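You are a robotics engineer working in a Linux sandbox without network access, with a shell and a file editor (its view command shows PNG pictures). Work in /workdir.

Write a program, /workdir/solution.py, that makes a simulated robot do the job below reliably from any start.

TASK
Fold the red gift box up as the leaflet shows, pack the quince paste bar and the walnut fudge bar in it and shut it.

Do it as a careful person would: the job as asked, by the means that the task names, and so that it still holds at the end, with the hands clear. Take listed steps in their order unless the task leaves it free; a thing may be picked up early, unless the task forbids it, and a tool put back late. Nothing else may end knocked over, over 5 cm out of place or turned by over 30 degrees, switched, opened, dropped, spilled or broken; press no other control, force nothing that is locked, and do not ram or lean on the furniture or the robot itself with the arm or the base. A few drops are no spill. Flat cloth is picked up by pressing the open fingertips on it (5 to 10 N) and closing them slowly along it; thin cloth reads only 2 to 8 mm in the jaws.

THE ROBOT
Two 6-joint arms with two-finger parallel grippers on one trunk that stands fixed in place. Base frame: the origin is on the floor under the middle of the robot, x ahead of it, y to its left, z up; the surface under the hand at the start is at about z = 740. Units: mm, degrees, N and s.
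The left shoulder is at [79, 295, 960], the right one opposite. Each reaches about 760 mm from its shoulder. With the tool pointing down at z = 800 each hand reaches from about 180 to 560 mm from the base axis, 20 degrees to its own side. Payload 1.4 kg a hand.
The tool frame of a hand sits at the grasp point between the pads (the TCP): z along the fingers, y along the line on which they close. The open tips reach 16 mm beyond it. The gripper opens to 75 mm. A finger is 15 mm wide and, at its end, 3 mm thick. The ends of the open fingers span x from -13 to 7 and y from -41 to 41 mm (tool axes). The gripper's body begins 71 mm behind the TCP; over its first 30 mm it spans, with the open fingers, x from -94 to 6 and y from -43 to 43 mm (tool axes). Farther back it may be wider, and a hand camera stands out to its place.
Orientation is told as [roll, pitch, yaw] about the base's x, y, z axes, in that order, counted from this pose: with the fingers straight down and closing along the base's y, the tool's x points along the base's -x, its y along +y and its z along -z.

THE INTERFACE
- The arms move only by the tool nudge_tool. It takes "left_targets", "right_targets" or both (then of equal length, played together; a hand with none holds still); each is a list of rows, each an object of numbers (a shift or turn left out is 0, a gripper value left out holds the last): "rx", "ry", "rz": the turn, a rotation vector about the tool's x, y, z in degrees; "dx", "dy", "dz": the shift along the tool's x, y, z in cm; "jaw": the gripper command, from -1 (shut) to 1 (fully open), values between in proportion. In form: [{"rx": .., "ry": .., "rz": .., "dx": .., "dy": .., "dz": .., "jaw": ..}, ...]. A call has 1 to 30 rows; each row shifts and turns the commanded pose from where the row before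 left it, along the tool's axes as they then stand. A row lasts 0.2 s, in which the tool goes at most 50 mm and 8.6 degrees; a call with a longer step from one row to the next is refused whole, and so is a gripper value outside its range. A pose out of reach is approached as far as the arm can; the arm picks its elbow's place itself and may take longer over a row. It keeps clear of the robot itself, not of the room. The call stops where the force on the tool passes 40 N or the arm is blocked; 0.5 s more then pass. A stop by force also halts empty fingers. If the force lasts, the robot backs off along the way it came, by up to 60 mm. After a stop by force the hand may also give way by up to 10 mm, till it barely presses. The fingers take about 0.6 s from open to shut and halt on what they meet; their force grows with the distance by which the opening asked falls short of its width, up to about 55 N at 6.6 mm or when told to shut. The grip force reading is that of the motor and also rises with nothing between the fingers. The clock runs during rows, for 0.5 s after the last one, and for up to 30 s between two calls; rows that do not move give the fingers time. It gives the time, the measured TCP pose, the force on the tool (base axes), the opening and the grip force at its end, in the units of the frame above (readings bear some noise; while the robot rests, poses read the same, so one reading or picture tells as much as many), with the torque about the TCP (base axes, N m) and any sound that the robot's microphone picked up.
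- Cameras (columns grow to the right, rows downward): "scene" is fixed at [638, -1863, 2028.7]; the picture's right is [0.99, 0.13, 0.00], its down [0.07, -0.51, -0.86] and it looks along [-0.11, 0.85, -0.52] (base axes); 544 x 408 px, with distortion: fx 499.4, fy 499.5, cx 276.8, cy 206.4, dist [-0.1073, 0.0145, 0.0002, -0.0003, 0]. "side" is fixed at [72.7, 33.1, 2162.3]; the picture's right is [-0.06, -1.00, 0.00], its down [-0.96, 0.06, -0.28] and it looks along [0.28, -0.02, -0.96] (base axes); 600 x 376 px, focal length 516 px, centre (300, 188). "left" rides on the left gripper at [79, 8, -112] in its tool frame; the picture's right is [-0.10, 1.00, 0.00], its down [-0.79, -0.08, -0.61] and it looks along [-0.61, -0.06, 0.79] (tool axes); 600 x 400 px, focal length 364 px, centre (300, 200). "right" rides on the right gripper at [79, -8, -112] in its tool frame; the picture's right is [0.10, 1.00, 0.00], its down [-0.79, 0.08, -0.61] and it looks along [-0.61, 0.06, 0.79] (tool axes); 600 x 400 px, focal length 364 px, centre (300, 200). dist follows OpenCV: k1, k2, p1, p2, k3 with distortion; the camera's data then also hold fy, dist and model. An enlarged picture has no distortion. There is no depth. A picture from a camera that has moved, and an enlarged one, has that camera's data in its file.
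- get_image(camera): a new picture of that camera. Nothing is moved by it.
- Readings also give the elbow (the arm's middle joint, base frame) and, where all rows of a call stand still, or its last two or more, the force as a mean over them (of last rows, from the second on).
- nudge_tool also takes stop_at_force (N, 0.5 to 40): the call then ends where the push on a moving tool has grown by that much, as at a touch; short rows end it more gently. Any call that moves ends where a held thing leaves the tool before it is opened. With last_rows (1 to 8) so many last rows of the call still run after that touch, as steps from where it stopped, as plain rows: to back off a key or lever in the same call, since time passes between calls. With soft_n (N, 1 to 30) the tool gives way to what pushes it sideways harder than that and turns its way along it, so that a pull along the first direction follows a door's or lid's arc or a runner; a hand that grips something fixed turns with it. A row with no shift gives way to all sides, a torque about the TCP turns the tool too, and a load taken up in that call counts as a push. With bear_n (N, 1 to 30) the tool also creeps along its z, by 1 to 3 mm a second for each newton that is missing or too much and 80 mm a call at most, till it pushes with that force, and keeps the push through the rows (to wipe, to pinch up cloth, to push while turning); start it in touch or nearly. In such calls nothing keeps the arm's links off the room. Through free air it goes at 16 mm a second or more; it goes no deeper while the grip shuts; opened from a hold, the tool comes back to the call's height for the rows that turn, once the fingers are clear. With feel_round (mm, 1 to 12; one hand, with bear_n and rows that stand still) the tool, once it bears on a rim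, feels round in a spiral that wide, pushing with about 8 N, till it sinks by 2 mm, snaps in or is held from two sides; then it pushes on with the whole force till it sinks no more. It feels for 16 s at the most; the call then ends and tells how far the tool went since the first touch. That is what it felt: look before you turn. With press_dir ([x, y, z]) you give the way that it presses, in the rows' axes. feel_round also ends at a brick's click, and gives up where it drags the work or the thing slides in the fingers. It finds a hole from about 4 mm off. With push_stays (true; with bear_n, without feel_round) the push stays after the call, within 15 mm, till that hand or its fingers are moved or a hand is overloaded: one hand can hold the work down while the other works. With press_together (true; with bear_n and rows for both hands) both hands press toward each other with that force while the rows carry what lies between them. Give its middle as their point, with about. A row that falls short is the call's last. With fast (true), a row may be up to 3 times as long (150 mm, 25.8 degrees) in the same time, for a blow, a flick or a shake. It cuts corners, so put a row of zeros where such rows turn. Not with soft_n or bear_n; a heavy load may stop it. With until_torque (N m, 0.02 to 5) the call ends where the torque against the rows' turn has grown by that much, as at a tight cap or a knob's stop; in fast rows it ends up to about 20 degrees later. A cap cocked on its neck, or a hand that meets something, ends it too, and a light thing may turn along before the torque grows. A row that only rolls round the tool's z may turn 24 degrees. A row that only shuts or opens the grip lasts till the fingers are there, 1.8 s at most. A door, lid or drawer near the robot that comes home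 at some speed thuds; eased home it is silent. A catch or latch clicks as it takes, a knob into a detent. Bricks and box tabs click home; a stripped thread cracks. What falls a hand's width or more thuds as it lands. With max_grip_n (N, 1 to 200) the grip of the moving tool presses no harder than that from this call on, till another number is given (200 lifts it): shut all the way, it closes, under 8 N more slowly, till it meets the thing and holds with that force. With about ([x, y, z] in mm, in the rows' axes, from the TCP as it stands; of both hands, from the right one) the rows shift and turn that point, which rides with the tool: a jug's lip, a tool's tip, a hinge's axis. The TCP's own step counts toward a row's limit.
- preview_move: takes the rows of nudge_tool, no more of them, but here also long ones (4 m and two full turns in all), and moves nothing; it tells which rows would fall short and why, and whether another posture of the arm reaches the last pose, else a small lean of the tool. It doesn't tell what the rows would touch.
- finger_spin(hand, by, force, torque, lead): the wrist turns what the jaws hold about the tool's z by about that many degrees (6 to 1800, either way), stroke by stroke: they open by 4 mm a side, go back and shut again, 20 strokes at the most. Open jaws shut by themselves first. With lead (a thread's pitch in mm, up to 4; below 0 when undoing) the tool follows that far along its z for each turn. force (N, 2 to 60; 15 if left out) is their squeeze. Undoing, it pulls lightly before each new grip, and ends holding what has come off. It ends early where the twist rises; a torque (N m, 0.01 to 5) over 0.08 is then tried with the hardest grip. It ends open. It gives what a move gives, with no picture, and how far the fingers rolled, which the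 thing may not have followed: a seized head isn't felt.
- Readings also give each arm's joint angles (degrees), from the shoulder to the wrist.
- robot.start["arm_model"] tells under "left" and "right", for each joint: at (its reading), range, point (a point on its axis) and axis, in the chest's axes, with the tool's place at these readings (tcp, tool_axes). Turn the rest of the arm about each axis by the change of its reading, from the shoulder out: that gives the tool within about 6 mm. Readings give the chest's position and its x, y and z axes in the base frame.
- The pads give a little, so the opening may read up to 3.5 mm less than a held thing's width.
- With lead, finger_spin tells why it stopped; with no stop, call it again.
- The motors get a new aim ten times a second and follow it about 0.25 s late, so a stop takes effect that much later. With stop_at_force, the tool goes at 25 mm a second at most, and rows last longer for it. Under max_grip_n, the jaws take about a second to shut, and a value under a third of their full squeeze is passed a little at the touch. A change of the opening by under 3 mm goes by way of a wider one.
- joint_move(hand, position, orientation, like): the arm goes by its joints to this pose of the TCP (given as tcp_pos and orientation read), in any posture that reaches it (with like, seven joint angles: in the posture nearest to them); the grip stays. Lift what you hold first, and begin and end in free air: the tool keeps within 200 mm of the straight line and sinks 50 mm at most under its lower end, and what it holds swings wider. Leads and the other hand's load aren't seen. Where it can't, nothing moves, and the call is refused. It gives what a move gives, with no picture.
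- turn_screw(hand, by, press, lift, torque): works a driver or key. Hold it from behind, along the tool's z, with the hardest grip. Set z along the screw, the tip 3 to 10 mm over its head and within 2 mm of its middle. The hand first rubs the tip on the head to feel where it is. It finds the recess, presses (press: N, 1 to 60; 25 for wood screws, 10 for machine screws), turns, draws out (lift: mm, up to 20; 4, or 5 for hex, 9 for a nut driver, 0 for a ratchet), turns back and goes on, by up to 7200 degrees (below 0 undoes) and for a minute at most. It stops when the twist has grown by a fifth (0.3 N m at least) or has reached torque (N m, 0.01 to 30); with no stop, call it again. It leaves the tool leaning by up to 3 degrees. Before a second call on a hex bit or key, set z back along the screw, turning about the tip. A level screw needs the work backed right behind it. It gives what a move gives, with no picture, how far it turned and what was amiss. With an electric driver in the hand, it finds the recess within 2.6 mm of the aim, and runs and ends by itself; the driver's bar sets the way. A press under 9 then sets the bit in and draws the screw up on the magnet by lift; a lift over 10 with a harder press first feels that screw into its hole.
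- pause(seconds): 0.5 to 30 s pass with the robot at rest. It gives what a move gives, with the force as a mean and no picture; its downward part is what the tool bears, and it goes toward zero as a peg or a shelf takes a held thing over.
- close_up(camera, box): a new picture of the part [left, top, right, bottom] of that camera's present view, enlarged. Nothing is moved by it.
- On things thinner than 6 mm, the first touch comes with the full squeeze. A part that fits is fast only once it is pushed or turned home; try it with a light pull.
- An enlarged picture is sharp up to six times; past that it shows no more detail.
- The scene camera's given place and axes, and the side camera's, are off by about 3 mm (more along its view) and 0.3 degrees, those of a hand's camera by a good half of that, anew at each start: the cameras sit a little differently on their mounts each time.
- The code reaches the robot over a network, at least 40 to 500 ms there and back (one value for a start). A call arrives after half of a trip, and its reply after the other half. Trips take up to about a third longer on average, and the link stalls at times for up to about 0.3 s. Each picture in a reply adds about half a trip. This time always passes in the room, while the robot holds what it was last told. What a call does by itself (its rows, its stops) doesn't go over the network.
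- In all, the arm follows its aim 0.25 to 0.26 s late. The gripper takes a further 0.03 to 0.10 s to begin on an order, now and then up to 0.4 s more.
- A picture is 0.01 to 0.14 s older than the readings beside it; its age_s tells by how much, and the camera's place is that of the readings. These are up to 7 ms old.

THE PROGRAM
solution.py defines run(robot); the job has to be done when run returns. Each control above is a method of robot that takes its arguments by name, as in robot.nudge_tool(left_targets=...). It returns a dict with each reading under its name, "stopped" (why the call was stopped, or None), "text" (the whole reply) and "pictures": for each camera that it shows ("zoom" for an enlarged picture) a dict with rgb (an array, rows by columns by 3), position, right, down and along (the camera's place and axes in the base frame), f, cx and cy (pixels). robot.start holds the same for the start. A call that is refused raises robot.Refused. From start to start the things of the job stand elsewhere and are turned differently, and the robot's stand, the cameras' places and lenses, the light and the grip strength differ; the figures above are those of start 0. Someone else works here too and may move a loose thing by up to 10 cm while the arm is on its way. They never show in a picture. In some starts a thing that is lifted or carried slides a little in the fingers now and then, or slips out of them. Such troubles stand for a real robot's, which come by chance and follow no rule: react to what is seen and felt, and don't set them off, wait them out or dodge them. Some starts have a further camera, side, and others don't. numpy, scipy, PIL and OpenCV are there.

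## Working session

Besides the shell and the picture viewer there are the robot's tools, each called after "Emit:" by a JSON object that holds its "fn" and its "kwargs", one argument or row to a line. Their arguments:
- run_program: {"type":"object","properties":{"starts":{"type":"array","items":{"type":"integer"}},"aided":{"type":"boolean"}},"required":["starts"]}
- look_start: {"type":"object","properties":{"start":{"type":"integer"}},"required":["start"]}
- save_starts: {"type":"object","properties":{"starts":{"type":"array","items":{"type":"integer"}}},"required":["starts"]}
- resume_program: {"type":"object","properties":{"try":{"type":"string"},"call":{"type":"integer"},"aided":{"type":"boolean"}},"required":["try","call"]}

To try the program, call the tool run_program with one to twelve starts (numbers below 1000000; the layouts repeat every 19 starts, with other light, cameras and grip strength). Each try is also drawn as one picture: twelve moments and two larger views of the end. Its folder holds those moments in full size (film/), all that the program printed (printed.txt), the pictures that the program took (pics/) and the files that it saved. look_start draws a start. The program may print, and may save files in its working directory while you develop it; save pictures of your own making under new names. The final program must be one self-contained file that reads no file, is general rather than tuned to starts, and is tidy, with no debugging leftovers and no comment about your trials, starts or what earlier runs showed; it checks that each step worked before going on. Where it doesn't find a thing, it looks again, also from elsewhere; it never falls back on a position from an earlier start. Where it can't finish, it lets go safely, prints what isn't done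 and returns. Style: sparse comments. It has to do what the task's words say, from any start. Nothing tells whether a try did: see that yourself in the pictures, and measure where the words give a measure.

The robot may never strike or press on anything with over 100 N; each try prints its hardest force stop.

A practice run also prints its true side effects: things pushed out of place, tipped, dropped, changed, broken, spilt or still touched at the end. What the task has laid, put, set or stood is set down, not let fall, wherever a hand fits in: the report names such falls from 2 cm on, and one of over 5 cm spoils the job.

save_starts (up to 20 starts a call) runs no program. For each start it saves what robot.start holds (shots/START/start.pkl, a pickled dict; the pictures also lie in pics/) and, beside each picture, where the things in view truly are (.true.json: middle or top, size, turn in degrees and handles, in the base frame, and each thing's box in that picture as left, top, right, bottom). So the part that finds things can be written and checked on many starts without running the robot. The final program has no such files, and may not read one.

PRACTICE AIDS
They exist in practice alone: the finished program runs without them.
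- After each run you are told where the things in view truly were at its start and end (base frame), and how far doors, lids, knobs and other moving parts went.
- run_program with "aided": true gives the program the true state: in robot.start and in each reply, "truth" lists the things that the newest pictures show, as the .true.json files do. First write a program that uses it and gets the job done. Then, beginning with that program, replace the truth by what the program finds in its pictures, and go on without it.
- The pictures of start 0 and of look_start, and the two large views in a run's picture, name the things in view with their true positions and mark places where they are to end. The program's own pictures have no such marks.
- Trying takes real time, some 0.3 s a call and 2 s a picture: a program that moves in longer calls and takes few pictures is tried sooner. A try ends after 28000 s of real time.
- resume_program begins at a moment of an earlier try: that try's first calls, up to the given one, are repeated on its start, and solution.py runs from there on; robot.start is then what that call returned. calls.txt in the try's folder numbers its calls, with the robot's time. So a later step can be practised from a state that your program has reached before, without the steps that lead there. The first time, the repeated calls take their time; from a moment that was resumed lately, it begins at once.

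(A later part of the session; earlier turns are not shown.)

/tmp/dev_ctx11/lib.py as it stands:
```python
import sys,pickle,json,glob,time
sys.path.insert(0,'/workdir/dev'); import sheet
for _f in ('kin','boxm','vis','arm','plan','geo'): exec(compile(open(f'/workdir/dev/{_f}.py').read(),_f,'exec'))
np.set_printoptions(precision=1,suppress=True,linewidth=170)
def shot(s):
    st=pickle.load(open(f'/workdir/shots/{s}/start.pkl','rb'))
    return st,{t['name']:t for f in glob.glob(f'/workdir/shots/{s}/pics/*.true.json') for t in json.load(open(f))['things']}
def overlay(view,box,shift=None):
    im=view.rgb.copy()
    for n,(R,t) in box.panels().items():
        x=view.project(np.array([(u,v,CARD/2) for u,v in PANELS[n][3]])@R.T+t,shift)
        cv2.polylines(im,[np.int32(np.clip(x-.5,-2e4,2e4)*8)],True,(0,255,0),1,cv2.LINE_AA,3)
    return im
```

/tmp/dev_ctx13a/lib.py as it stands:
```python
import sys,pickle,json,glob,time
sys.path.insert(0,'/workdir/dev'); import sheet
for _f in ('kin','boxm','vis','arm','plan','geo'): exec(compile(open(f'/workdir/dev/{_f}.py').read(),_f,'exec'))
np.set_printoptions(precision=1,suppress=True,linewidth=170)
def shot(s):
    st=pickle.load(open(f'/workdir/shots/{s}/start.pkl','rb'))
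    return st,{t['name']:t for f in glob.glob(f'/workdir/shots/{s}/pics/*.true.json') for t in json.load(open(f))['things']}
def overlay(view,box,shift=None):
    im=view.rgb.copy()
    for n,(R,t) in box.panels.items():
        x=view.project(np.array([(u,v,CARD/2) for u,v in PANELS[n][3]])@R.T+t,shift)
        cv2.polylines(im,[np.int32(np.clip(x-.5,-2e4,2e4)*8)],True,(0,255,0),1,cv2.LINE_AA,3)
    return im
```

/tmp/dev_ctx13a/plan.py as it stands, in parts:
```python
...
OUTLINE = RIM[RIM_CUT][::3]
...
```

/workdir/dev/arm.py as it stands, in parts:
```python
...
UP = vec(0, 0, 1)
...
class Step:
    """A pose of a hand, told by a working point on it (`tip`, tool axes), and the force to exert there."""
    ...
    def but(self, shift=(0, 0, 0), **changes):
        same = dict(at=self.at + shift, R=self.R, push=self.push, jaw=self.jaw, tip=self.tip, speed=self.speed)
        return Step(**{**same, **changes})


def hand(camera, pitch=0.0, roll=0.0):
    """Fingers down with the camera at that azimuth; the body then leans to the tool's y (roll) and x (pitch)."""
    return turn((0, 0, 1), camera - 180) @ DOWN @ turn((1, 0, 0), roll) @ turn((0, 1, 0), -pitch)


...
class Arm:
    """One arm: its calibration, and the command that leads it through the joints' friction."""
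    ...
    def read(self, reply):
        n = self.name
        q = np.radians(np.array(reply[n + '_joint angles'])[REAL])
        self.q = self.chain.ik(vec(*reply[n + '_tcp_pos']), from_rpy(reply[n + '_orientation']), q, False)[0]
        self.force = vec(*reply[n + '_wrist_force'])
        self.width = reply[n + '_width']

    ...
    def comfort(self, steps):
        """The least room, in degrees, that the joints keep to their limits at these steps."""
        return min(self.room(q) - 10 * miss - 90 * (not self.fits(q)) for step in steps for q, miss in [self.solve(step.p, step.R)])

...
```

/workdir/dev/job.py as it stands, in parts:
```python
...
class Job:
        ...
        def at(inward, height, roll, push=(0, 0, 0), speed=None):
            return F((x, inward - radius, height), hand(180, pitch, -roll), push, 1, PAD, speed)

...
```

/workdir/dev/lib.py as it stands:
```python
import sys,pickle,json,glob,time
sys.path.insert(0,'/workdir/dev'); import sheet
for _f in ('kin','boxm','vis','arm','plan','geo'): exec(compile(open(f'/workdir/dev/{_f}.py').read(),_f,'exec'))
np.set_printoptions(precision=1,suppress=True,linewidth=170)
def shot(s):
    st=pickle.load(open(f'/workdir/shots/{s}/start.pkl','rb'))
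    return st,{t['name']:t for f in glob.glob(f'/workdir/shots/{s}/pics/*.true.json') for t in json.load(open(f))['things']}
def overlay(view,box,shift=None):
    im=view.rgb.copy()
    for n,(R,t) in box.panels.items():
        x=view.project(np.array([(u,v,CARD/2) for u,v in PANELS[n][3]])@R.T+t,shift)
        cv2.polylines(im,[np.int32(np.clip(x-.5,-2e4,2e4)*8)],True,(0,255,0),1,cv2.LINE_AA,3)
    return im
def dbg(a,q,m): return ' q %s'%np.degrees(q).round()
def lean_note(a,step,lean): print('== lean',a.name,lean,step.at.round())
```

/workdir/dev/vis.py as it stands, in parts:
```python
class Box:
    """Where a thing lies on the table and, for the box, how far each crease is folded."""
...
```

```bash
cd /workdir && for r in runs/080* runs/083*; do echo $r $(( $(grep -c "^slide" $r/printed.txt) / 6 )); done; cat > dev/t52.py <<'E'
exec(open('dev/lib.py').read())
st,_=shot(0); arm=Arm('left',st)
def grip_for(bar,pitches,room):
    for off,pitch,flip in product((0,15,-15),pitches,(0,180)):
        step=Step(bar.at(0,0,7),hand(bar['yaw']+flip+off,pitch),jaw=1,tip=(0,0,16.5))
        if arm.comfort([step,step.but(60*UP)])>room: return pitch
for y in (480,400,330,250,160):
    for x in (250,270,290,320,360):
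        print(y,x,' '.join('%3s'%(p if (p:=grip_for(Box(x,y,a),(15,25,6,35,0,-7,-14),4)) is not None else '.') for a in range(-90,90,15)))
E
python3 dev/t52.py; python3 - <<'E'
exec(open('dev/lib.py').read())
for s in range(19):
    st,T=shot(s); b=T['red gift box']; box=Box(*b['centre'][:2],b['yaw']); r=OUTLINE@box.R[0]+box['x']
    print(s,round(r.min()),round(r.max()),[(n[:6],t['centre'][:2],t.get('yaw')) for n,t in T.items() if 'gift box' not in n and 'centre' in t])
E
```

```text
runs/080_start14 1
runs/080_start21 5
runs/080_start25 1
runs/080_start26 2
runs/080_start27 2
runs/080_start37 0
runs/083_start14 1
runs/083_start21 2
runs/083_start25 1
runs/083_start26 2
runs/083_start27 1
runs/083_start37 0
480 250  15  15  15  25 -14 -14 -14 -14 -14  -7   6  15
480 270  15  15  15  15  15  -7  -7  -7   0   6  15  15
480 290  15  15  15  15  15   6   0   6   6  15  15  15
480 320  15  15  15  15  15  15  15  15  15  15  15  15
480 360  15  15  15  15  15  15  15  15  15  15  15  15
400 250  15  15  15  -7 -14 -14 -14 -14 -14  -7   6  15
400 270  15  15  15  15   0  -7  -7  -7   0   6  15  15
400 290  15  15  15  15   6   6   0   6   6  15  15  15
400 320  15  15  15  15  15  15  15  15  15  15  15  15
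400 360  15  15  15  15  15  15  15  15  15  15  15  15
330 250  15  15  15  -7 -14 -14 -14 -14 -14  -7   6  15
330 270  15  15  15   6   0  -7  -7  -7   0   6  15  15
330 290  15  15  15  15   6   6   0   6   6  15  15  15
330 320  15  15  15  15  15  15  15  15  15  15  15  15
330 360  15  15  15  15  15  15  15  15  15  15  15  15
250 250  15  15   6  -7 -14 -14 -14 -14 -14  -7  15  15
250 270  15  15  15   6   0  -7  -7  -7   0   6  15  15
250 290  15  15  15  15   6   6   0   6   6  15  15  15
250 320  15  15  15  15  15  15  15  15  15  15  15  15
250 360  15  15  15  15  15  15  15  15  15  15  15  15
160 250  15  15   6  -7 -14 -14 -14 -14 -14  25  15  15
160 270  15  15  15   6   0  -7  -7  -7   0  15  15  15
160 290  15  15  15  15   6   6   0   6   6  15  15  15
160 320  15  15  15  15  15  15  15  15  15  15  15  15
160 360  15  15  15  15  15  15  15  15  15  15  15  15
0 209 661 [('quince', [457.0, 444.0], -89.0), ('walnut', [436.0, -278.0], -136.0)]
1 341 748 [('quince', [502.0, 528.0], -118.0), ('walnut', [557.0, -298.0], 82.0)]
2 275 721 [('quince', [515.0, 239.0], -14.0), ('walnut', [487.0, -376.0], 42.0)]
3 295 715 [('quince', [458.0, 297.0], 46.0), ('walnut', [523.0, -435.0], -40.0)]
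4 223 652 [('quince', [452.0, 294.0], -84.0), ('walnut', [475.0, -403.0], -110.0)]
5 259 689 [('quince', [376.0, 271.0], 133.0), ('walnut', [431.0, -426.0], 148.0)]
6 290 717 [('quince', [642.0, 391.0], -72.0), ('walnut', [502.0, -162.0], 150.0)]
7 243 676 [('quince', [561.0, 396.0], -19.0), ('walnut', [568.0, -261.0], 50.0)]
8 225 656 [('quince', [347.0, 443.0], 88.0), ('walnut', [284.0, -345.0], 162.0)]
9 209 640 [('quince', [380.0, 521.0], 173.0), ('walnut', [328.0, -154.0], -80.0)]
10 299 730 [('quince', [451.0, 516.0], -7.0), ('walnut', [390.0, -251.0], -54.0)]
11 264 691 [('quince', [486.0, 343.0], -61.0), ('walnut', [338.0, -223.0], 87.0)]
12 315 729 [('quince', [611.0, 311.0], 65.0), ('walnut', [532.0, -299.0], 38.0)]
13 249 677 [('quince', [453.0, 518.0], 40.0), ('walnut', [361.0, -182.0], 0.0)]
14 325 756 [('quince', [515.0, 434.0], -116.0), ('walnut', [407.0, -271.0], 98.0)]
15 273 703 [('quince', [482.0, 429.0], 139.0), ('walnut', [601.0, -161.0], 143.0)]
16 236 650 [('quince', [473.0, 336.0], -87.0), ('walnut', [471.0, -267.0], 3.0)]
17 276 710 [('quince', [435.0, 341.0], -130.0), ('walnut', [392.0, -300.0], -36.0)]
18 194 625 [('quince', [288.0, 321.0], -3.0), ('walnut', [330.0, -336.0], 119.0)]
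```

```bash
cd /workdir; ls dev | head -100; wc -l dev/{log,kin,boxm,vis,arm,plan,job,job2,job3,exp}.py; cat mk.sh; cat dryall.sh
```

```text
arm.py
arm_old.py
arm_v2.py
boxm.py
cal4.pkl
dry.py
e1.py
e10.py
e11.py
e12.py
e13.py
e14.py
e15.py
e15a.py
e16.py
e17.py
e18.py
e19.py
e2.py
e20.py
e21.py
e22.py
e23.py
e24.py
e25.py
e26.py
e27.py
e28.py
e29.py
e3.py
e30.py
e31.py
e32.py
e33.py
e34.py
e35.py
e36.py
e4.py
e5.py
e6.py
e7.py
e8.py
e9.py
exp.py
geo.py
job.py
job2.py
job3.py
job_old1.py
kin.py
lib.py
log.py
plan.py
rect.npy
rect.py
s10.pkl
s8.pkl
sheet.py
show.py
sub.py
t1.py
t10.py
t11.py
t12.py
t13.py
t14.py
t15.py
t16.py
t17.py
t18.py
t19.py
t2.py
t20.py
t21.py
t22.py
t23.py
t23b.py
t23c.py
t24.py
t25.py
t26.py
t27.py
t28.py
t29.py
t3.py
t30.py
t31.py
t4.py
t40.py
t41.py
t42.py
t43.py
t44.py
t45.py
t46.py
t47.py
t48.py
t49.py
t5.py
t50.py
   13 dev/log.py
   83 dev/kin.py
   83 dev/boxm.py
  304 dev/vis.py
  394 dev/arm.py
   45 dev/plan.py
  447 dev/job.py
  169 dev/job2.py
  246 dev/job3.py
  121 dev/exp.py
 1905 total
# mk.sh eN START [RUN MARK]
python3 - "$@" <<'P'
import sys,glob,base64,zlib,pickle
a=sys.argv[1:]; st=''
if len(a)>2:
    f=glob.glob(f'runs/{int(a[2]):03d}_start{a[1]}/mark_{a[3]}.pkl')[0]; b=open(f,'rb').read(); st=base64.b64encode(zlib.compress(b)).decode(); print('resume',f.split('/')[1],'call',pickle.loads(b)['n'])
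open('solution.py','w').write(f'STATE={st!r}\n'+''.join(open(f'dev/{n}.py').read() for n in ('log','kin','boxm','vis','arm','plan','job','job2','job3','exp',a[0])))
P
python3 dev/dry.py $2 2>&1 | uniq | tail -${TAIL:-30}
export OMP_NUM_THREADS=1 OPENBLAS_NUM_THREADS=1
echo ${@:-$(seq 0 18)} | tr ' ' '\n' | xargs -P2 -I{} sh -c 'echo "s{} $(python3 dev/dry.py {} 2>&1 | uniq | tail -4 | cut -c1-170)"'
```

```bash
cd /workdir; cat dev/job.py
```

```text
PAD = vec(7, -37.5, 16.5)
TOE = vec(7, 3, 16.5)
END = vec(7, 0, 16.5)
GRIP_HEIGHT = 7
BARS = 'quince paste bar', 'walnut fudge bar'
LID = ['back', 'lid', 'tuck']


def opening(width):
    return width / 37.5 - 1


def cos_sin(angle):
    return np.cos(np.radians(angle)), np.sin(np.radians(angle))


def pitch_of(step):
    return np.degrees(np.arccos(-step.R[2, 2]))


def letter(side):
    return 'R' if side > 0 else 'L'


class Job:
    def __init__(self, robot):
        self.rig = Rig(robot)
        self.arms = self.rig.arms
        self.box, self.bars, self.views, self.pinned = None, {}, [], 0
        self.overbend, self.clicks = dict(back=149, front=144), {1: 0, -1: 0}

    def stages(self):
        """What has to be done, how to tell that it is, the action, and the creases that this may change."""
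        def folded(name, angle):
            return lambda: self.box[name] > angle

        def sides(stage, order):
            return [stage(side, 'right' if side > 0 else 'left', letter(side)) for side in order]

        def ears(side, word, n):
            return ('fold the %s ears in' % word, lambda: not self.open_ears(side), partial(self.fold_ears, side),
                    ['front', 'back', 'fear' + n, 'bear' + n])

        def outer(side, word, n):
            return 'raise the %s outer wall' % word, folded('outer' + n, 25), partial(self.raise_side, side), ['front', 'back', 'outer' + n]

        def inner(side, word, n):
            return ('lock the %s inner wall' % word, lambda: self.box['outer' + n] > 80 and self.clicks[side] >= 2,
                    partial(self.lock_side, side), ['front', 'back', 'outer' + n, 'inner' + n])

        def wing(side, word, n):
            return 'bend the %s wing' % word, folded('wing' + n, 84), partial(self.fold_wing, side), LID + ['wing' + n]
        return [
            *(('clear the %s away' % name, partial(self.is_clear, name), partial(self.clear_away, name), []) for name in BARS),
            ('lay the blank ready', lambda: remaining(self.box, self.first_place) < 45, self.place_blank, []),
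            ('raise the back wall', folded('back', 81), self.raise_back, ['back', 'front', 'lid', 'bearL', 'bearR']),
            ('raise the front wall', folded('front', 81), self.raise_front, ['back', 'front', 'lid', 'fearL', 'fearR']),
            ('turn the box', lambda: remaining(self.box, self.second_place) < 35, self.turn_box, ['back', 'front', 'lid']),
            *sides(ears, (1, -1)), *sides(outer, [-1]), *sides(inner, [-1]), *sides(outer, [1]), *sides(inner, [1]),
            ('let go of the base', lambda: not self.pinned, self.unpin, LID),
            *(('pack the ' + name, partial(self.is_packed, level), partial(self.pack, name, level), LID) for level, name in enumerate(BARS)),
            *sides(wing, (-1, 1)),
            ('bend the tuck', folded('tuck', 45), self.bend_tuck, LID),
            ('shut the lid', lambda: self.slope() > 82, self.shut, LID)]

    def work(self):
        stages = self.stages()
        try:
            self.prepare()
            while stages:
                self.achieve(*stages[0])
                del stages[0]
            print('The box is folded, packed and shut.')
        except Failed as why:
            self.retreat()
            print('Stopped: %s. Not done: %s.' % (why, '; '.join(stage[0] for stage in stages)))

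    def achieve(self, task, done, act, creases):
        """Repeats an action and looks at its result until that result is right."""
        for _ in range(6):
            if done():
                return
            try:
                act()
            except Failed as why:
                print('Starting over:', why)
                self.retreat()
            self.see(creases)
        if not done():
            raise Failed('could not ' + task)

    def retreat(self):
        """Lets go and draws both hands back and up."""
        self.pinned = 0
        for arm in self.arms:
            here = arm.step().but(push=(0, 0, 0), jaw=min(1, opening(arm.width + 16)) if arm.width > 1.5 else -1)
            out = here.but(-70 * here.R[:, 2] * (here.at[2] < TABLE + 240))
            for step in here, out, out.but(max(0, TABLE + 240 - out.at[2]) * UP):
                with suppress(Failed):
                    self.rig.move({arm: [step]}, 100, max_grip_n=200)

    # Looking

    def prepare(self):
        for arm in self.arms:
            self.rig.jump(arm, vec(330, 300 * arm.sign, 930), DOWN)
        self.find_blank([View(picture) for picture in self.rig.robot.start['pictures'].values()])
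        self.survey()
        self.find_bars()
        self.set_places()

    def sweep(self):
        """Yields the hands' pictures from one place after another along the table."""
        for y, x in product((330, 170), (410, 330, 480, 295, 370)):
            with suppress(Failed):
                self.rig.swing({arm: Step(vec(x, y * arm.sign, 1005), hand(180, (x - 330) / 9), jaw=1) for arm in self.arms}, rest=2)
                yield [self.rig.look(arm) for arm in self.arms]

    def find_blank(self, views):
        for views in chain([views], (views + [self.rig.overview()] for views in self.sweep())):
            self.box, score = search_blank(views)
            if score > 0.38:
                return
        raise Failed('the blank is not to be seen')

    def survey(self):
        """Calibrates both arms on pictures of the flat blank, which also gives its place."""
        for _ in range(3):
            sights = []
            for arm in self.arms:
                for *wrist, distance in SURVEY:
                    with suppress(Failed):
                        self.rig.swing({arm: survey_step(arm, self.box.at(0, 20), wrist, distance)}, rest=3)
                        view = self.rig.look(arm)
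                        if pose := sight(view, self.box):
                            sights.append((view, pose))
                self.rig.swing({arm: arm.parked()})
            if all(sum(view.arm is arm for view, _ in sights) >= 4 for arm in self.arms):
                self.box, misses = calibrate(sights, self.box)
                if misses.max() < 5:
                    return
            self.find_blank(next(self.sweep(), []) + [self.rig.overview()])
        raise Failed('the blank cannot be measured')

    def find_bars(self):
        found = []
        for views in self.sweep():
            for bar in (bar for view in views for bar in search_bars(view, view.p, 400)):
                if all(np.linalg.norm(bar.t - other.t) > 110 for other in found):
                    found.append(bar)
            if len(found) >= 2:
                self.bars = dict(zip(BARS, sorted(found[:2], key=lambda bar: -bar['shade'])))
                return
        raise Failed('the bars are not to be seen')

    def see_bar(self, arm, name):
        """Looks for a bar where it was; if it is gone, searches the table. Returns how far it has moved."""
        before, others = self.bars[name], [bar for other, bar in self.bars.items() if other != name]
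        for views, span in chain([([self.rig.look(arm)], 110)], ((views, 600) for views in self.search_views(arm, before))):
            for bar in (bar for view in views for bar in search_bars(view, before.t, span)):
                boxed = self.box['front'] > 60 and (np.abs(self.box.local(bar.t)[:2]) < (100, 65)).all()
                if not boxed and all(np.linalg.norm(bar.t - other.t) > 45 for other in others):
                    self.bars[name] = bar.but(yaw=before['yaw'] + wrapped(2 * (bar['yaw'] - before['yaw'])) / 2)
                    return remaining(self.bars[name], before) + 100 * (span > 110)
        raise Failed('the %s is not to be seen' % name)

    def search_views(self, arm, bar):
        with suppress(Failed):
            self.rig.move({arm: [arm.step().but(60 * UP)]})
            self.rig.swing({arm: arm.eye_on(bar.t, 360)}, rest=2)
            yield [self.rig.look(arm)]
        yield from self.sweep()

    def eyes(self, azimuth):
        """Takes the free hands to where they see the box, and takes their pictures."""
        if self.pinned:
            arm = self.side_frame(self.pinned)[1]
            goals = {arm: arm.peer(self.box.at(self.pinned * 50, 0, 45), 350, 112 * arm.sign, 15)}
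        else:
            at = self.box.at(0, 20, 70) if self.box['back'] > 60 else self.box.at(0, 50)
            goals = {arm: arm.peer(np.clip(at, (400, -90, 0), (500, 90, 900)), 450, azimuth * arm.sign, 20) for arm in self.arms}
        self.rig.swing(goals, rest=2)
        return [self.rig.look(arm) for arm in goals]

    def see(self, creases):
        """Finds the box's place and folds anew; the named creases may have any angle."""
        for azimuth in 120, 120, 132, 110, 120:
            try:
                self.views = self.eyes(azimuth)
            except Failed:
                self.retreat()
                continue
            fit = follow_box(self.views, self.box, creases)
            if fit.share < 0.55 and not self.pinned:
                fit = follow_box(self.views, hunt_box(self.views, self.box), list(dict.fromkeys(creases + ['front'] + LID)))
            self.seen(fit, creases)
            if fit.share >= 0.55 and remaining(fit.box, self.box) < (14 if self.pinned else 60):
                # One picture alone gives the place less well than it was known.
                self.box = slid(fit.box, self.box, 0.5 if self.pinned else 0)
                return
            if fit.share > 0.4 and not self.pinned:
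                self.box = fit.box
            self.unpin()
        raise Failed('the box cannot be made out')

    def glance(self, *arms):
        """Makes sure, just before a touch, that the box still lies where it was seen."""
        fit = Fit([self.rig.look(arm) for arm in arms], self.box)
        box, score = climb(lambda box: fit.score(box, False), self.box, 24, 2, 0.5)
        self.glanced(fit, box, score)
        if remaining(box, self.box) > 22 and score - fit.score(self.box, False) > 8000:
            raise Failed('the box has moved')

    def expect(self, **folds):
        self.box = self.box.but(**folds)

    # Holding the card down

    def hold(self, arm, step, force, glance=True):
        """Presses the closed fingers on the card."""
        self.rig.move({arm: [step.but(12 * UP, jaw=-1)]}, 100)
        if glance:
            self.glance(arm)
        self.rig.move({arm: [step.but(speed=35), step.but(-3 * UP, push=-force * UP)]}, 100)

    def unhold(self, arm, height):
        step = arm.step().but(push=(0, 0, 0))
        self.rig.move({arm: [step.but(4 * UP), step.but(-step.R[:, 2] * height, speed=160)]})

    # Making room

    def set_places(self):
        """The table is known only where the blank lay; the two working places keep within that."""
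        reach = OUTLINE @ self.box.R[0] + self.box['x']
        self.near, self.far = reach.min() + 35, reach.max() + 15
        self.side = 1 if self.box.R[1, 1] > 0 else -1
        self.first_place = Box(np.clip(425, self.near + 60, self.far - 235), -30 * self.side, -90 + 80 * self.side)
        self.second_place = Box(max(430, self.near + 50), 0, -90)
        self.swept = self.sweep_area()

    def sweep_area(self):
        """Points of the table that the blank and the fingers will pass over."""
        places = [self.box]
        while len(places) < 4 and remaining(places[-1], self.first_place) > 45:
            places.append(plan_slide(self.arms, places[-1], self.first_place, self.near, self.far)[1] or self.first_place)
        places.append(self.first_place)
        rim = [OUTLINE @ b.R.T + b.t for a, z in zip(places, places[1:]) for s in np.linspace(0, 1, 9) for b in [slid(a, z, s)]]
        turning = [b.at(u, v) for s in np.linspace(0, 1, 9) for b in [slid(self.first_place, self.second_place, s)]
                   for u in range(-225, 226, 25) for v in (-55, 55)]
        hands = [self.first_place.at(u, v) for u in (-40, 0, 40) for v in range(-240, 341, 20)]
        hands += [self.second_place.at(u, v) for u in range(-320, 321, 20) for v in (-30, 0, 30)]
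        return np.vstack(rim + [turning, hands])[:, :2]

    def room(self, bar):
        local = (self.swept - bar.t[:2]) @ bar.R[:2, :2]
        return np.linalg.norm(np.maximum(np.abs(local) - (45, 26), 0), axis=1).min()

    def is_clear(self, name):
        return self.room(self.bars[name]) > 22

    def clear_away(self, name):
        """Sets a bar down farther out on its own side."""
        arm, grip = self.pick(name)
        spots = [Box(x, arm.sign * y, arm.sign * np.degrees(np.arctan2(y - 300, x - 60)))
                 for x in range(int(max(self.near + 50, 330)), 520, 30) for y in range(380, 481, 20)]
        spots = [spot for spot in spots if all(np.linalg.norm(spot.t - self.bars[n].t) > 130 for n in BARS if n != name)]
        spot = max(spots, key=lambda spot: min(self.room(spot), 50) - 0.05 * np.linalg.norm(spot.t - self.bars[name].t))
        put = grip.but(at=spot.at(0, 0, GRIP_HEIGHT), R=hand(spot['yaw'] + 180, pitch_of(grip)))
        with self.carrying(arm, name, grip):
            self.carry(arm, name, [grip.but(32 * UP, speed=80)])
            self.carry(arm, name, arm.level_way(put.but(32 * UP)))
            self.set_down(arm, put)
        self.bars[name] = spot
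        self.see_bar(arm, name)
        self.rig.swing({arm: arm.parked()})

    def place_blank(self):
        pair, end = plan_slide(self.arms, self.box, self.first_place, self.near, self.far)
        if pair is None:
            raise Failed('the blank cannot be reached')
        box, paths = self.box, {}
        for arm, nook, other in zip(self.arms, pair, pair[::-1]):
            inward = unit(vec(*other, 0) - vec(*nook, 0))

            def peg(box, gap, w, push=(0, 0, 0), squeeze=0.0, **more):
                p = box.at(*(vec(*nook, w) - inward * gap))
                return Step(p, arm.easy(p), push + squeeze * box.R @ inward, jaw=-1, **more)
            way = [slid(box, end, s) for s in np.linspace(0, 1, 2 + int(remaining(box, end) / 40))]
            moves = [b.at(*nook) - a.at(*nook) for a, b in zip(way, way[1:])]
            drag = [3 * move / (np.linalg.norm(move) + 3) for move in moves]
            paths[arm] = ([peg(box, 3, 70), peg(box, 3, 16)],
                          [peg(box, 3, -2, -1.5 * UP, speed=30), peg(box, -5, -2, -1.5 * UP, 4, speed=20)],
                          [peg(b, -5, -2, push - UP, 3) for b, push in zip(way, drag[:1] + drag)] + [peg(end, -5, -2, -UP, 3)],
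                          [peg(end, 0, 0, speed=20), peg(end, 3, 10, speed=30), peg(end, 10, 80)])
        self.rig.swing({arm: paths[arm][0][0] for arm in self.arms})
        for stage, speed in enumerate((120, 120, 60, 150)):
            if stage == 1:
                self.glance(*self.arms)
            self.rig.move({arm: paths[arm][stage] for arm in self.arms}, speed)
            self.note('slide', *self.arms)
        self.box = end

    # The front and the back wall

    def wall_frames(self):
        return (Frame(self.box, (self.side, 0), (0, s), (0, v)) for s, v in ((1, 0), (1, -54.1), (-1, 54.1)))

    def covered(self, arm):
        """Whether card lies over the tip of the finger that works."""
        view, (p, R) = self.rig.look(arm), arm.pose()
        spots = [arm.tip + (-x, 2 * np.sign(arm.tip[1]), -z) for x in (0, 3) for z in (5, 7, 9)]
        self.keep('covered', [view], spots)
        return np.median(view.sample(view.red, view.project(p + spots @ R.T))) > 0.4 or DRY

    def catch_edge(self, arm, F, x, radius, pitch):
        """Gets a finger under the far edge of a row of flat panels.

        The first stroke drags the edge up by friction, which leaves a gap that the second one finds."""
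        def at(inward, height, roll, push=(0, 0, 0), speed=None):
            return F((x, inward - radius, height), hand(180, pitch, -roll), push, 1, PAD, speed)

        def engage(roll):
            self.rig.move({arm: [at(-10, 14, roll), at(-10, -2, roll, (0, 0, -2), 25), at(2, -3, roll, (0, 5, -2), 20), at(3, -3, roll, (0, 7.5, -2))]},
                          80, rest=2)
            self.rig.move({arm: [at(3, -2, roll + 2, (0, 7.5, -0.5))]}, rest=0)
            self.note('engaged', arm)
        for _ in range(4):
            engage(10)
            self.rig.move({arm: [at(3, 9, 20, (0, 7.5, 0.5), 20), at(6, 28, 20, (0, 7.5, 0)), at(14, 48, 20, (0, 7, 0))]}, 50)
            self.note('scoop up', arm)
            self.rig.move({arm: [at(4, 28, 14, (0, 3, 0), 60), at(-10, 26, 12, speed=40)]}, 100)
            self.note('scoop', arm)
            engage(12)
            self.rig.move({arm: [at(3, 4, 26, (0, 7, 0.5)), at(3, 9, 36, (0, 7, 1.5)), at(6, 20, 46, (0, 4, 1), 50), at(26, 35, 54, speed=60)]}, 30)
            self.note('under', arm)
            if self.covered(arm):
                return
            self.rig.move({arm: [at(-12, 30, 12)]}, 100)
        raise Failed('an edge of the blank could not be lifted')

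    def push_wall(self, name, arm, holder, F, pitch, way):
        """Bends a wall far over with the closed fingers and keeps it there till the crease has set."""
        def bend(radius, angle, roll, normal=0, inward=0):
            return F.under(-20, radius, angle, hand(180, pitch, -roll), inward, normal, jaw=-1, tip=TOE)

        def reached():
            _, y, z = F.local(arm.point())
            return np.degrees(np.arctan2(z - CARD / 2, -y)) - 3
        if self.box[name] > 60:
            self.overbend[name] += max(3, 1.3 * (86 - self.box[name]))
        self.rig.move({arm: [bend(*point) for point in way] + [bend(54, 100, 45, 6), bend(55, 120, 44, 6.5), bend(55, 138, 44, 7, 1)]}, 70)
        self.note('pushed %d' % reached(), arm)
        held, force = holder.step(), 7
        target = (self.overbend[name] + np.clip(reached(), 132, 142) + 10) / 2
        while force < 24 and reached() < target - 2:
            force += 2.5
            self.rig.move({arm: [bend(55, 148, 44, force, force / 6)], holder: [held.but(push=-10 * UP)]}, 30)
            self.note('pushed %d' % reached(), arm)
        self.rig.move({arm: [arm.step().but(push=arm.push * (1 - 3 / force))]})
        self.rig.pause(5)
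        self.note('held %d' % reached(), arm)
        self.rig.move({arm: [bend(55, 138, 44, 5, 1)], holder: [held]}, 40)
        self.rig.move({arm: [bend(54, 120, 44, 3), bend(54, 100, 45, 1), bend(54, 76, 45).but(speed=20), bend(120, 45, 40)]}, 60)

    def raise_back(self):
        lid_arm, front_arm = self.arms[::self.side]
        base, _, back = self.wall_frames()
        whole = Frame(self.box, (self.side, 0), (0, -1), (0, -54.1))
        on_front, on_base = (base((-30, v, CARD), hand(180, 5, roll), jaw=-1, tip=TOE) for v, roll in ((-72, -35), (-15, -54)))
        pitch = max((5, 15, 25), key=lambda p: lid_arm.comfort(
            [back.under(-30, r, a, hand(180, p, -roll)) for r, a, roll in ((240, 0, 8), (255, 35, 48), (213, 95, 15))]) - 0.3 * p)

        def curl(radius, angle, roll, inward=0, normal=0, jaw=1, pitch=pitch, F=back):
            return F.under(-30, radius, angle, hand(180, pitch, -roll), inward, normal, jaw=jaw, tip=(7, -18.75 * (jaw + 1), 16.5))
        beside = curl(120, 13, 63, pitch=10, jaw=-1)
        if self.box['back'] > 30:
            self.rig.swing({front_arm: on_base.but(70 * UP), lid_arm: curl(270, 15, 52, jaw=-1)})
            self.hold(front_arm, on_base, 20)
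            self.rig.move({lid_arm: [beside]}, 150)
        else:
            self.rig.swing({front_arm: on_front.but(70 * UP), lid_arm: back((-30, -240, 60), hand(180, pitch, -8), jaw=1, tip=PAD)})
            self.hold(front_arm, on_front, 20)
            self.note('hold', front_arm)
            self.catch_edge(lid_arm, back, -30, 229.4, pitch)
            # With the front wall held down, lifting all the rest breaks that wall's crease in.
            self.rig.move({lid_arm: [curl(207, 15, 54, 1), curl(318, 26, 52, 0, 1, F=whole), curl(316, 48, 48, 0, 1.5, F=whole)]}, 110, rest=15)
            self.note('whole', lid_arm)
            self.rig.move({lid_arm: [curl(316, 30, 52, F=whole), curl(210, 22, 52)]}, 150)
            self.rig.move({front_arm: [on_front.but(2 * UP), on_front.but(12 * UP, speed=15), on_front.but(35 * UP), on_base.but(35 * UP)]}, 100)
            self.expect(front=14)
            self.hold(front_arm, on_base, 20, glance=False)
            self.note('hold', front_arm)
            self.rig.move({lid_arm: [curl(210, 35, 52, 0, 1), curl(212, 50, 48, 0, 1.5), curl(213, 65, 38, 0, 2), curl(213, 80, 25, 0, 2),
                                     curl(213, 100, 12, 0, 2)]}, rest=8)
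            self.note('curl top', lid_arm)
            self.rig.move({lid_arm: [curl(213, 80, 25), curl(213, 65, 37), curl(213, 50, 45), curl(218, 36, 48), curl(260, 30, 48),
                                     curl(240, 15, 52, jaw=-1), beside]}, 150)
            self.expect(back=42)
            self.note('curl off', lid_arm)
        self.push_wall('back', lid_arm, front_arm, back, 10, [(54, 28, 65), (53, 50, 62, 1), (53, 75, 52, 4)])
        self.expect(back=86, lid=-4, bearL=-10, bearR=-10)
        self.unhold(front_arm, 110)
        self.note('back off', lid_arm)
        self.rig.move({lid_arm: [back((-70, -110, 230), hand(180, 20, -25))]}, 200)

    def raise_front(self):
        lid_arm, front_arm = self.arms[::self.side]
        base, front, _ = self.wall_frames()
        press, upright = (base((-35, 25, CARD), hand(180, 28, roll), jaw=-1, tip=END) for roll in (-12, 3))
        self.rig.swing({front_arm: front.under(-20, 130, 20, hand(180, 5, -45), jaw=-1, tip=TOE),
                        lid_arm: base((-100, 10, 260), hand(180, 40, 0), jaw=-1)})
        self.rig.move({lid_arm: [press.but(-100 * press.R[:, 2])]}, 200)
        self.hold(lid_arm, press, 18)
        self.rig.move({lid_arm: [lid_arm.step().but(R=upright.R)]})
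        self.note('hold', lid_arm)
        self.push_wall('front', front_arm, lid_arm, front, 5, [(85, 4, 52), (54, 5, 52), (52, 25, 50, 2), (52, 48, 48, 5), (53, 75, 47, 6)])
        self.expect(front=86, back=78, fearL=-10, fearR=-10)
        self.rig.move({lid_arm: [lid_arm.step().but(R=press.R)]})
        self.unhold(lid_arm, 230)
        self.note('front off', front_arm)

    def turn_box(self):
        """Takes the box by its front wall and sets it before the robot, the lid on the far side."""
        box, goal = self.box, self.second_place
        side = 1 if wrapped(box['yaw'] - goal['yaw']) > 0 else -1
        arm, other = self.arms[::side]

        def grip(box, height=48, **more):
            return Frame(box, (side, 0))((-45, -57, height), hand(180, 15, 0), **more)
        self.rig.swing({arm: grip(box, 200, jaw=0.5).but(box.R @ vec(-40 * side, -15, 0)), other: other.parked()})
        self.rig.move({arm: [grip(box, 110), grip(box, speed=80), grip(box, jaw=-1)]}, 200, rest=3)
        self.note('gripped', arm)
        if not 1 < arm.width < 6:
            raise Failed('the front wall is not in the fingers')
        self.rig.move({arm: [grip(slid(box, goal, s), 50) for s in np.linspace(0, 1, 7)] + [grip(goal)]}, 100)
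        self.box = slid(box, goal, 1)
        self.note('turned', arm)
        self.rig.move({arm: [grip(goal, jaw=0.3), grip(goal, 130)]}, 150)

    def bring_back(self):
        """Sets the box before the robot again if it has strayed."""
        if remaining(self.box, self.second_place) > 50:
            self.unpin()
            self.turn_box()
            self.see(['back', 'front', 'lid'])
```

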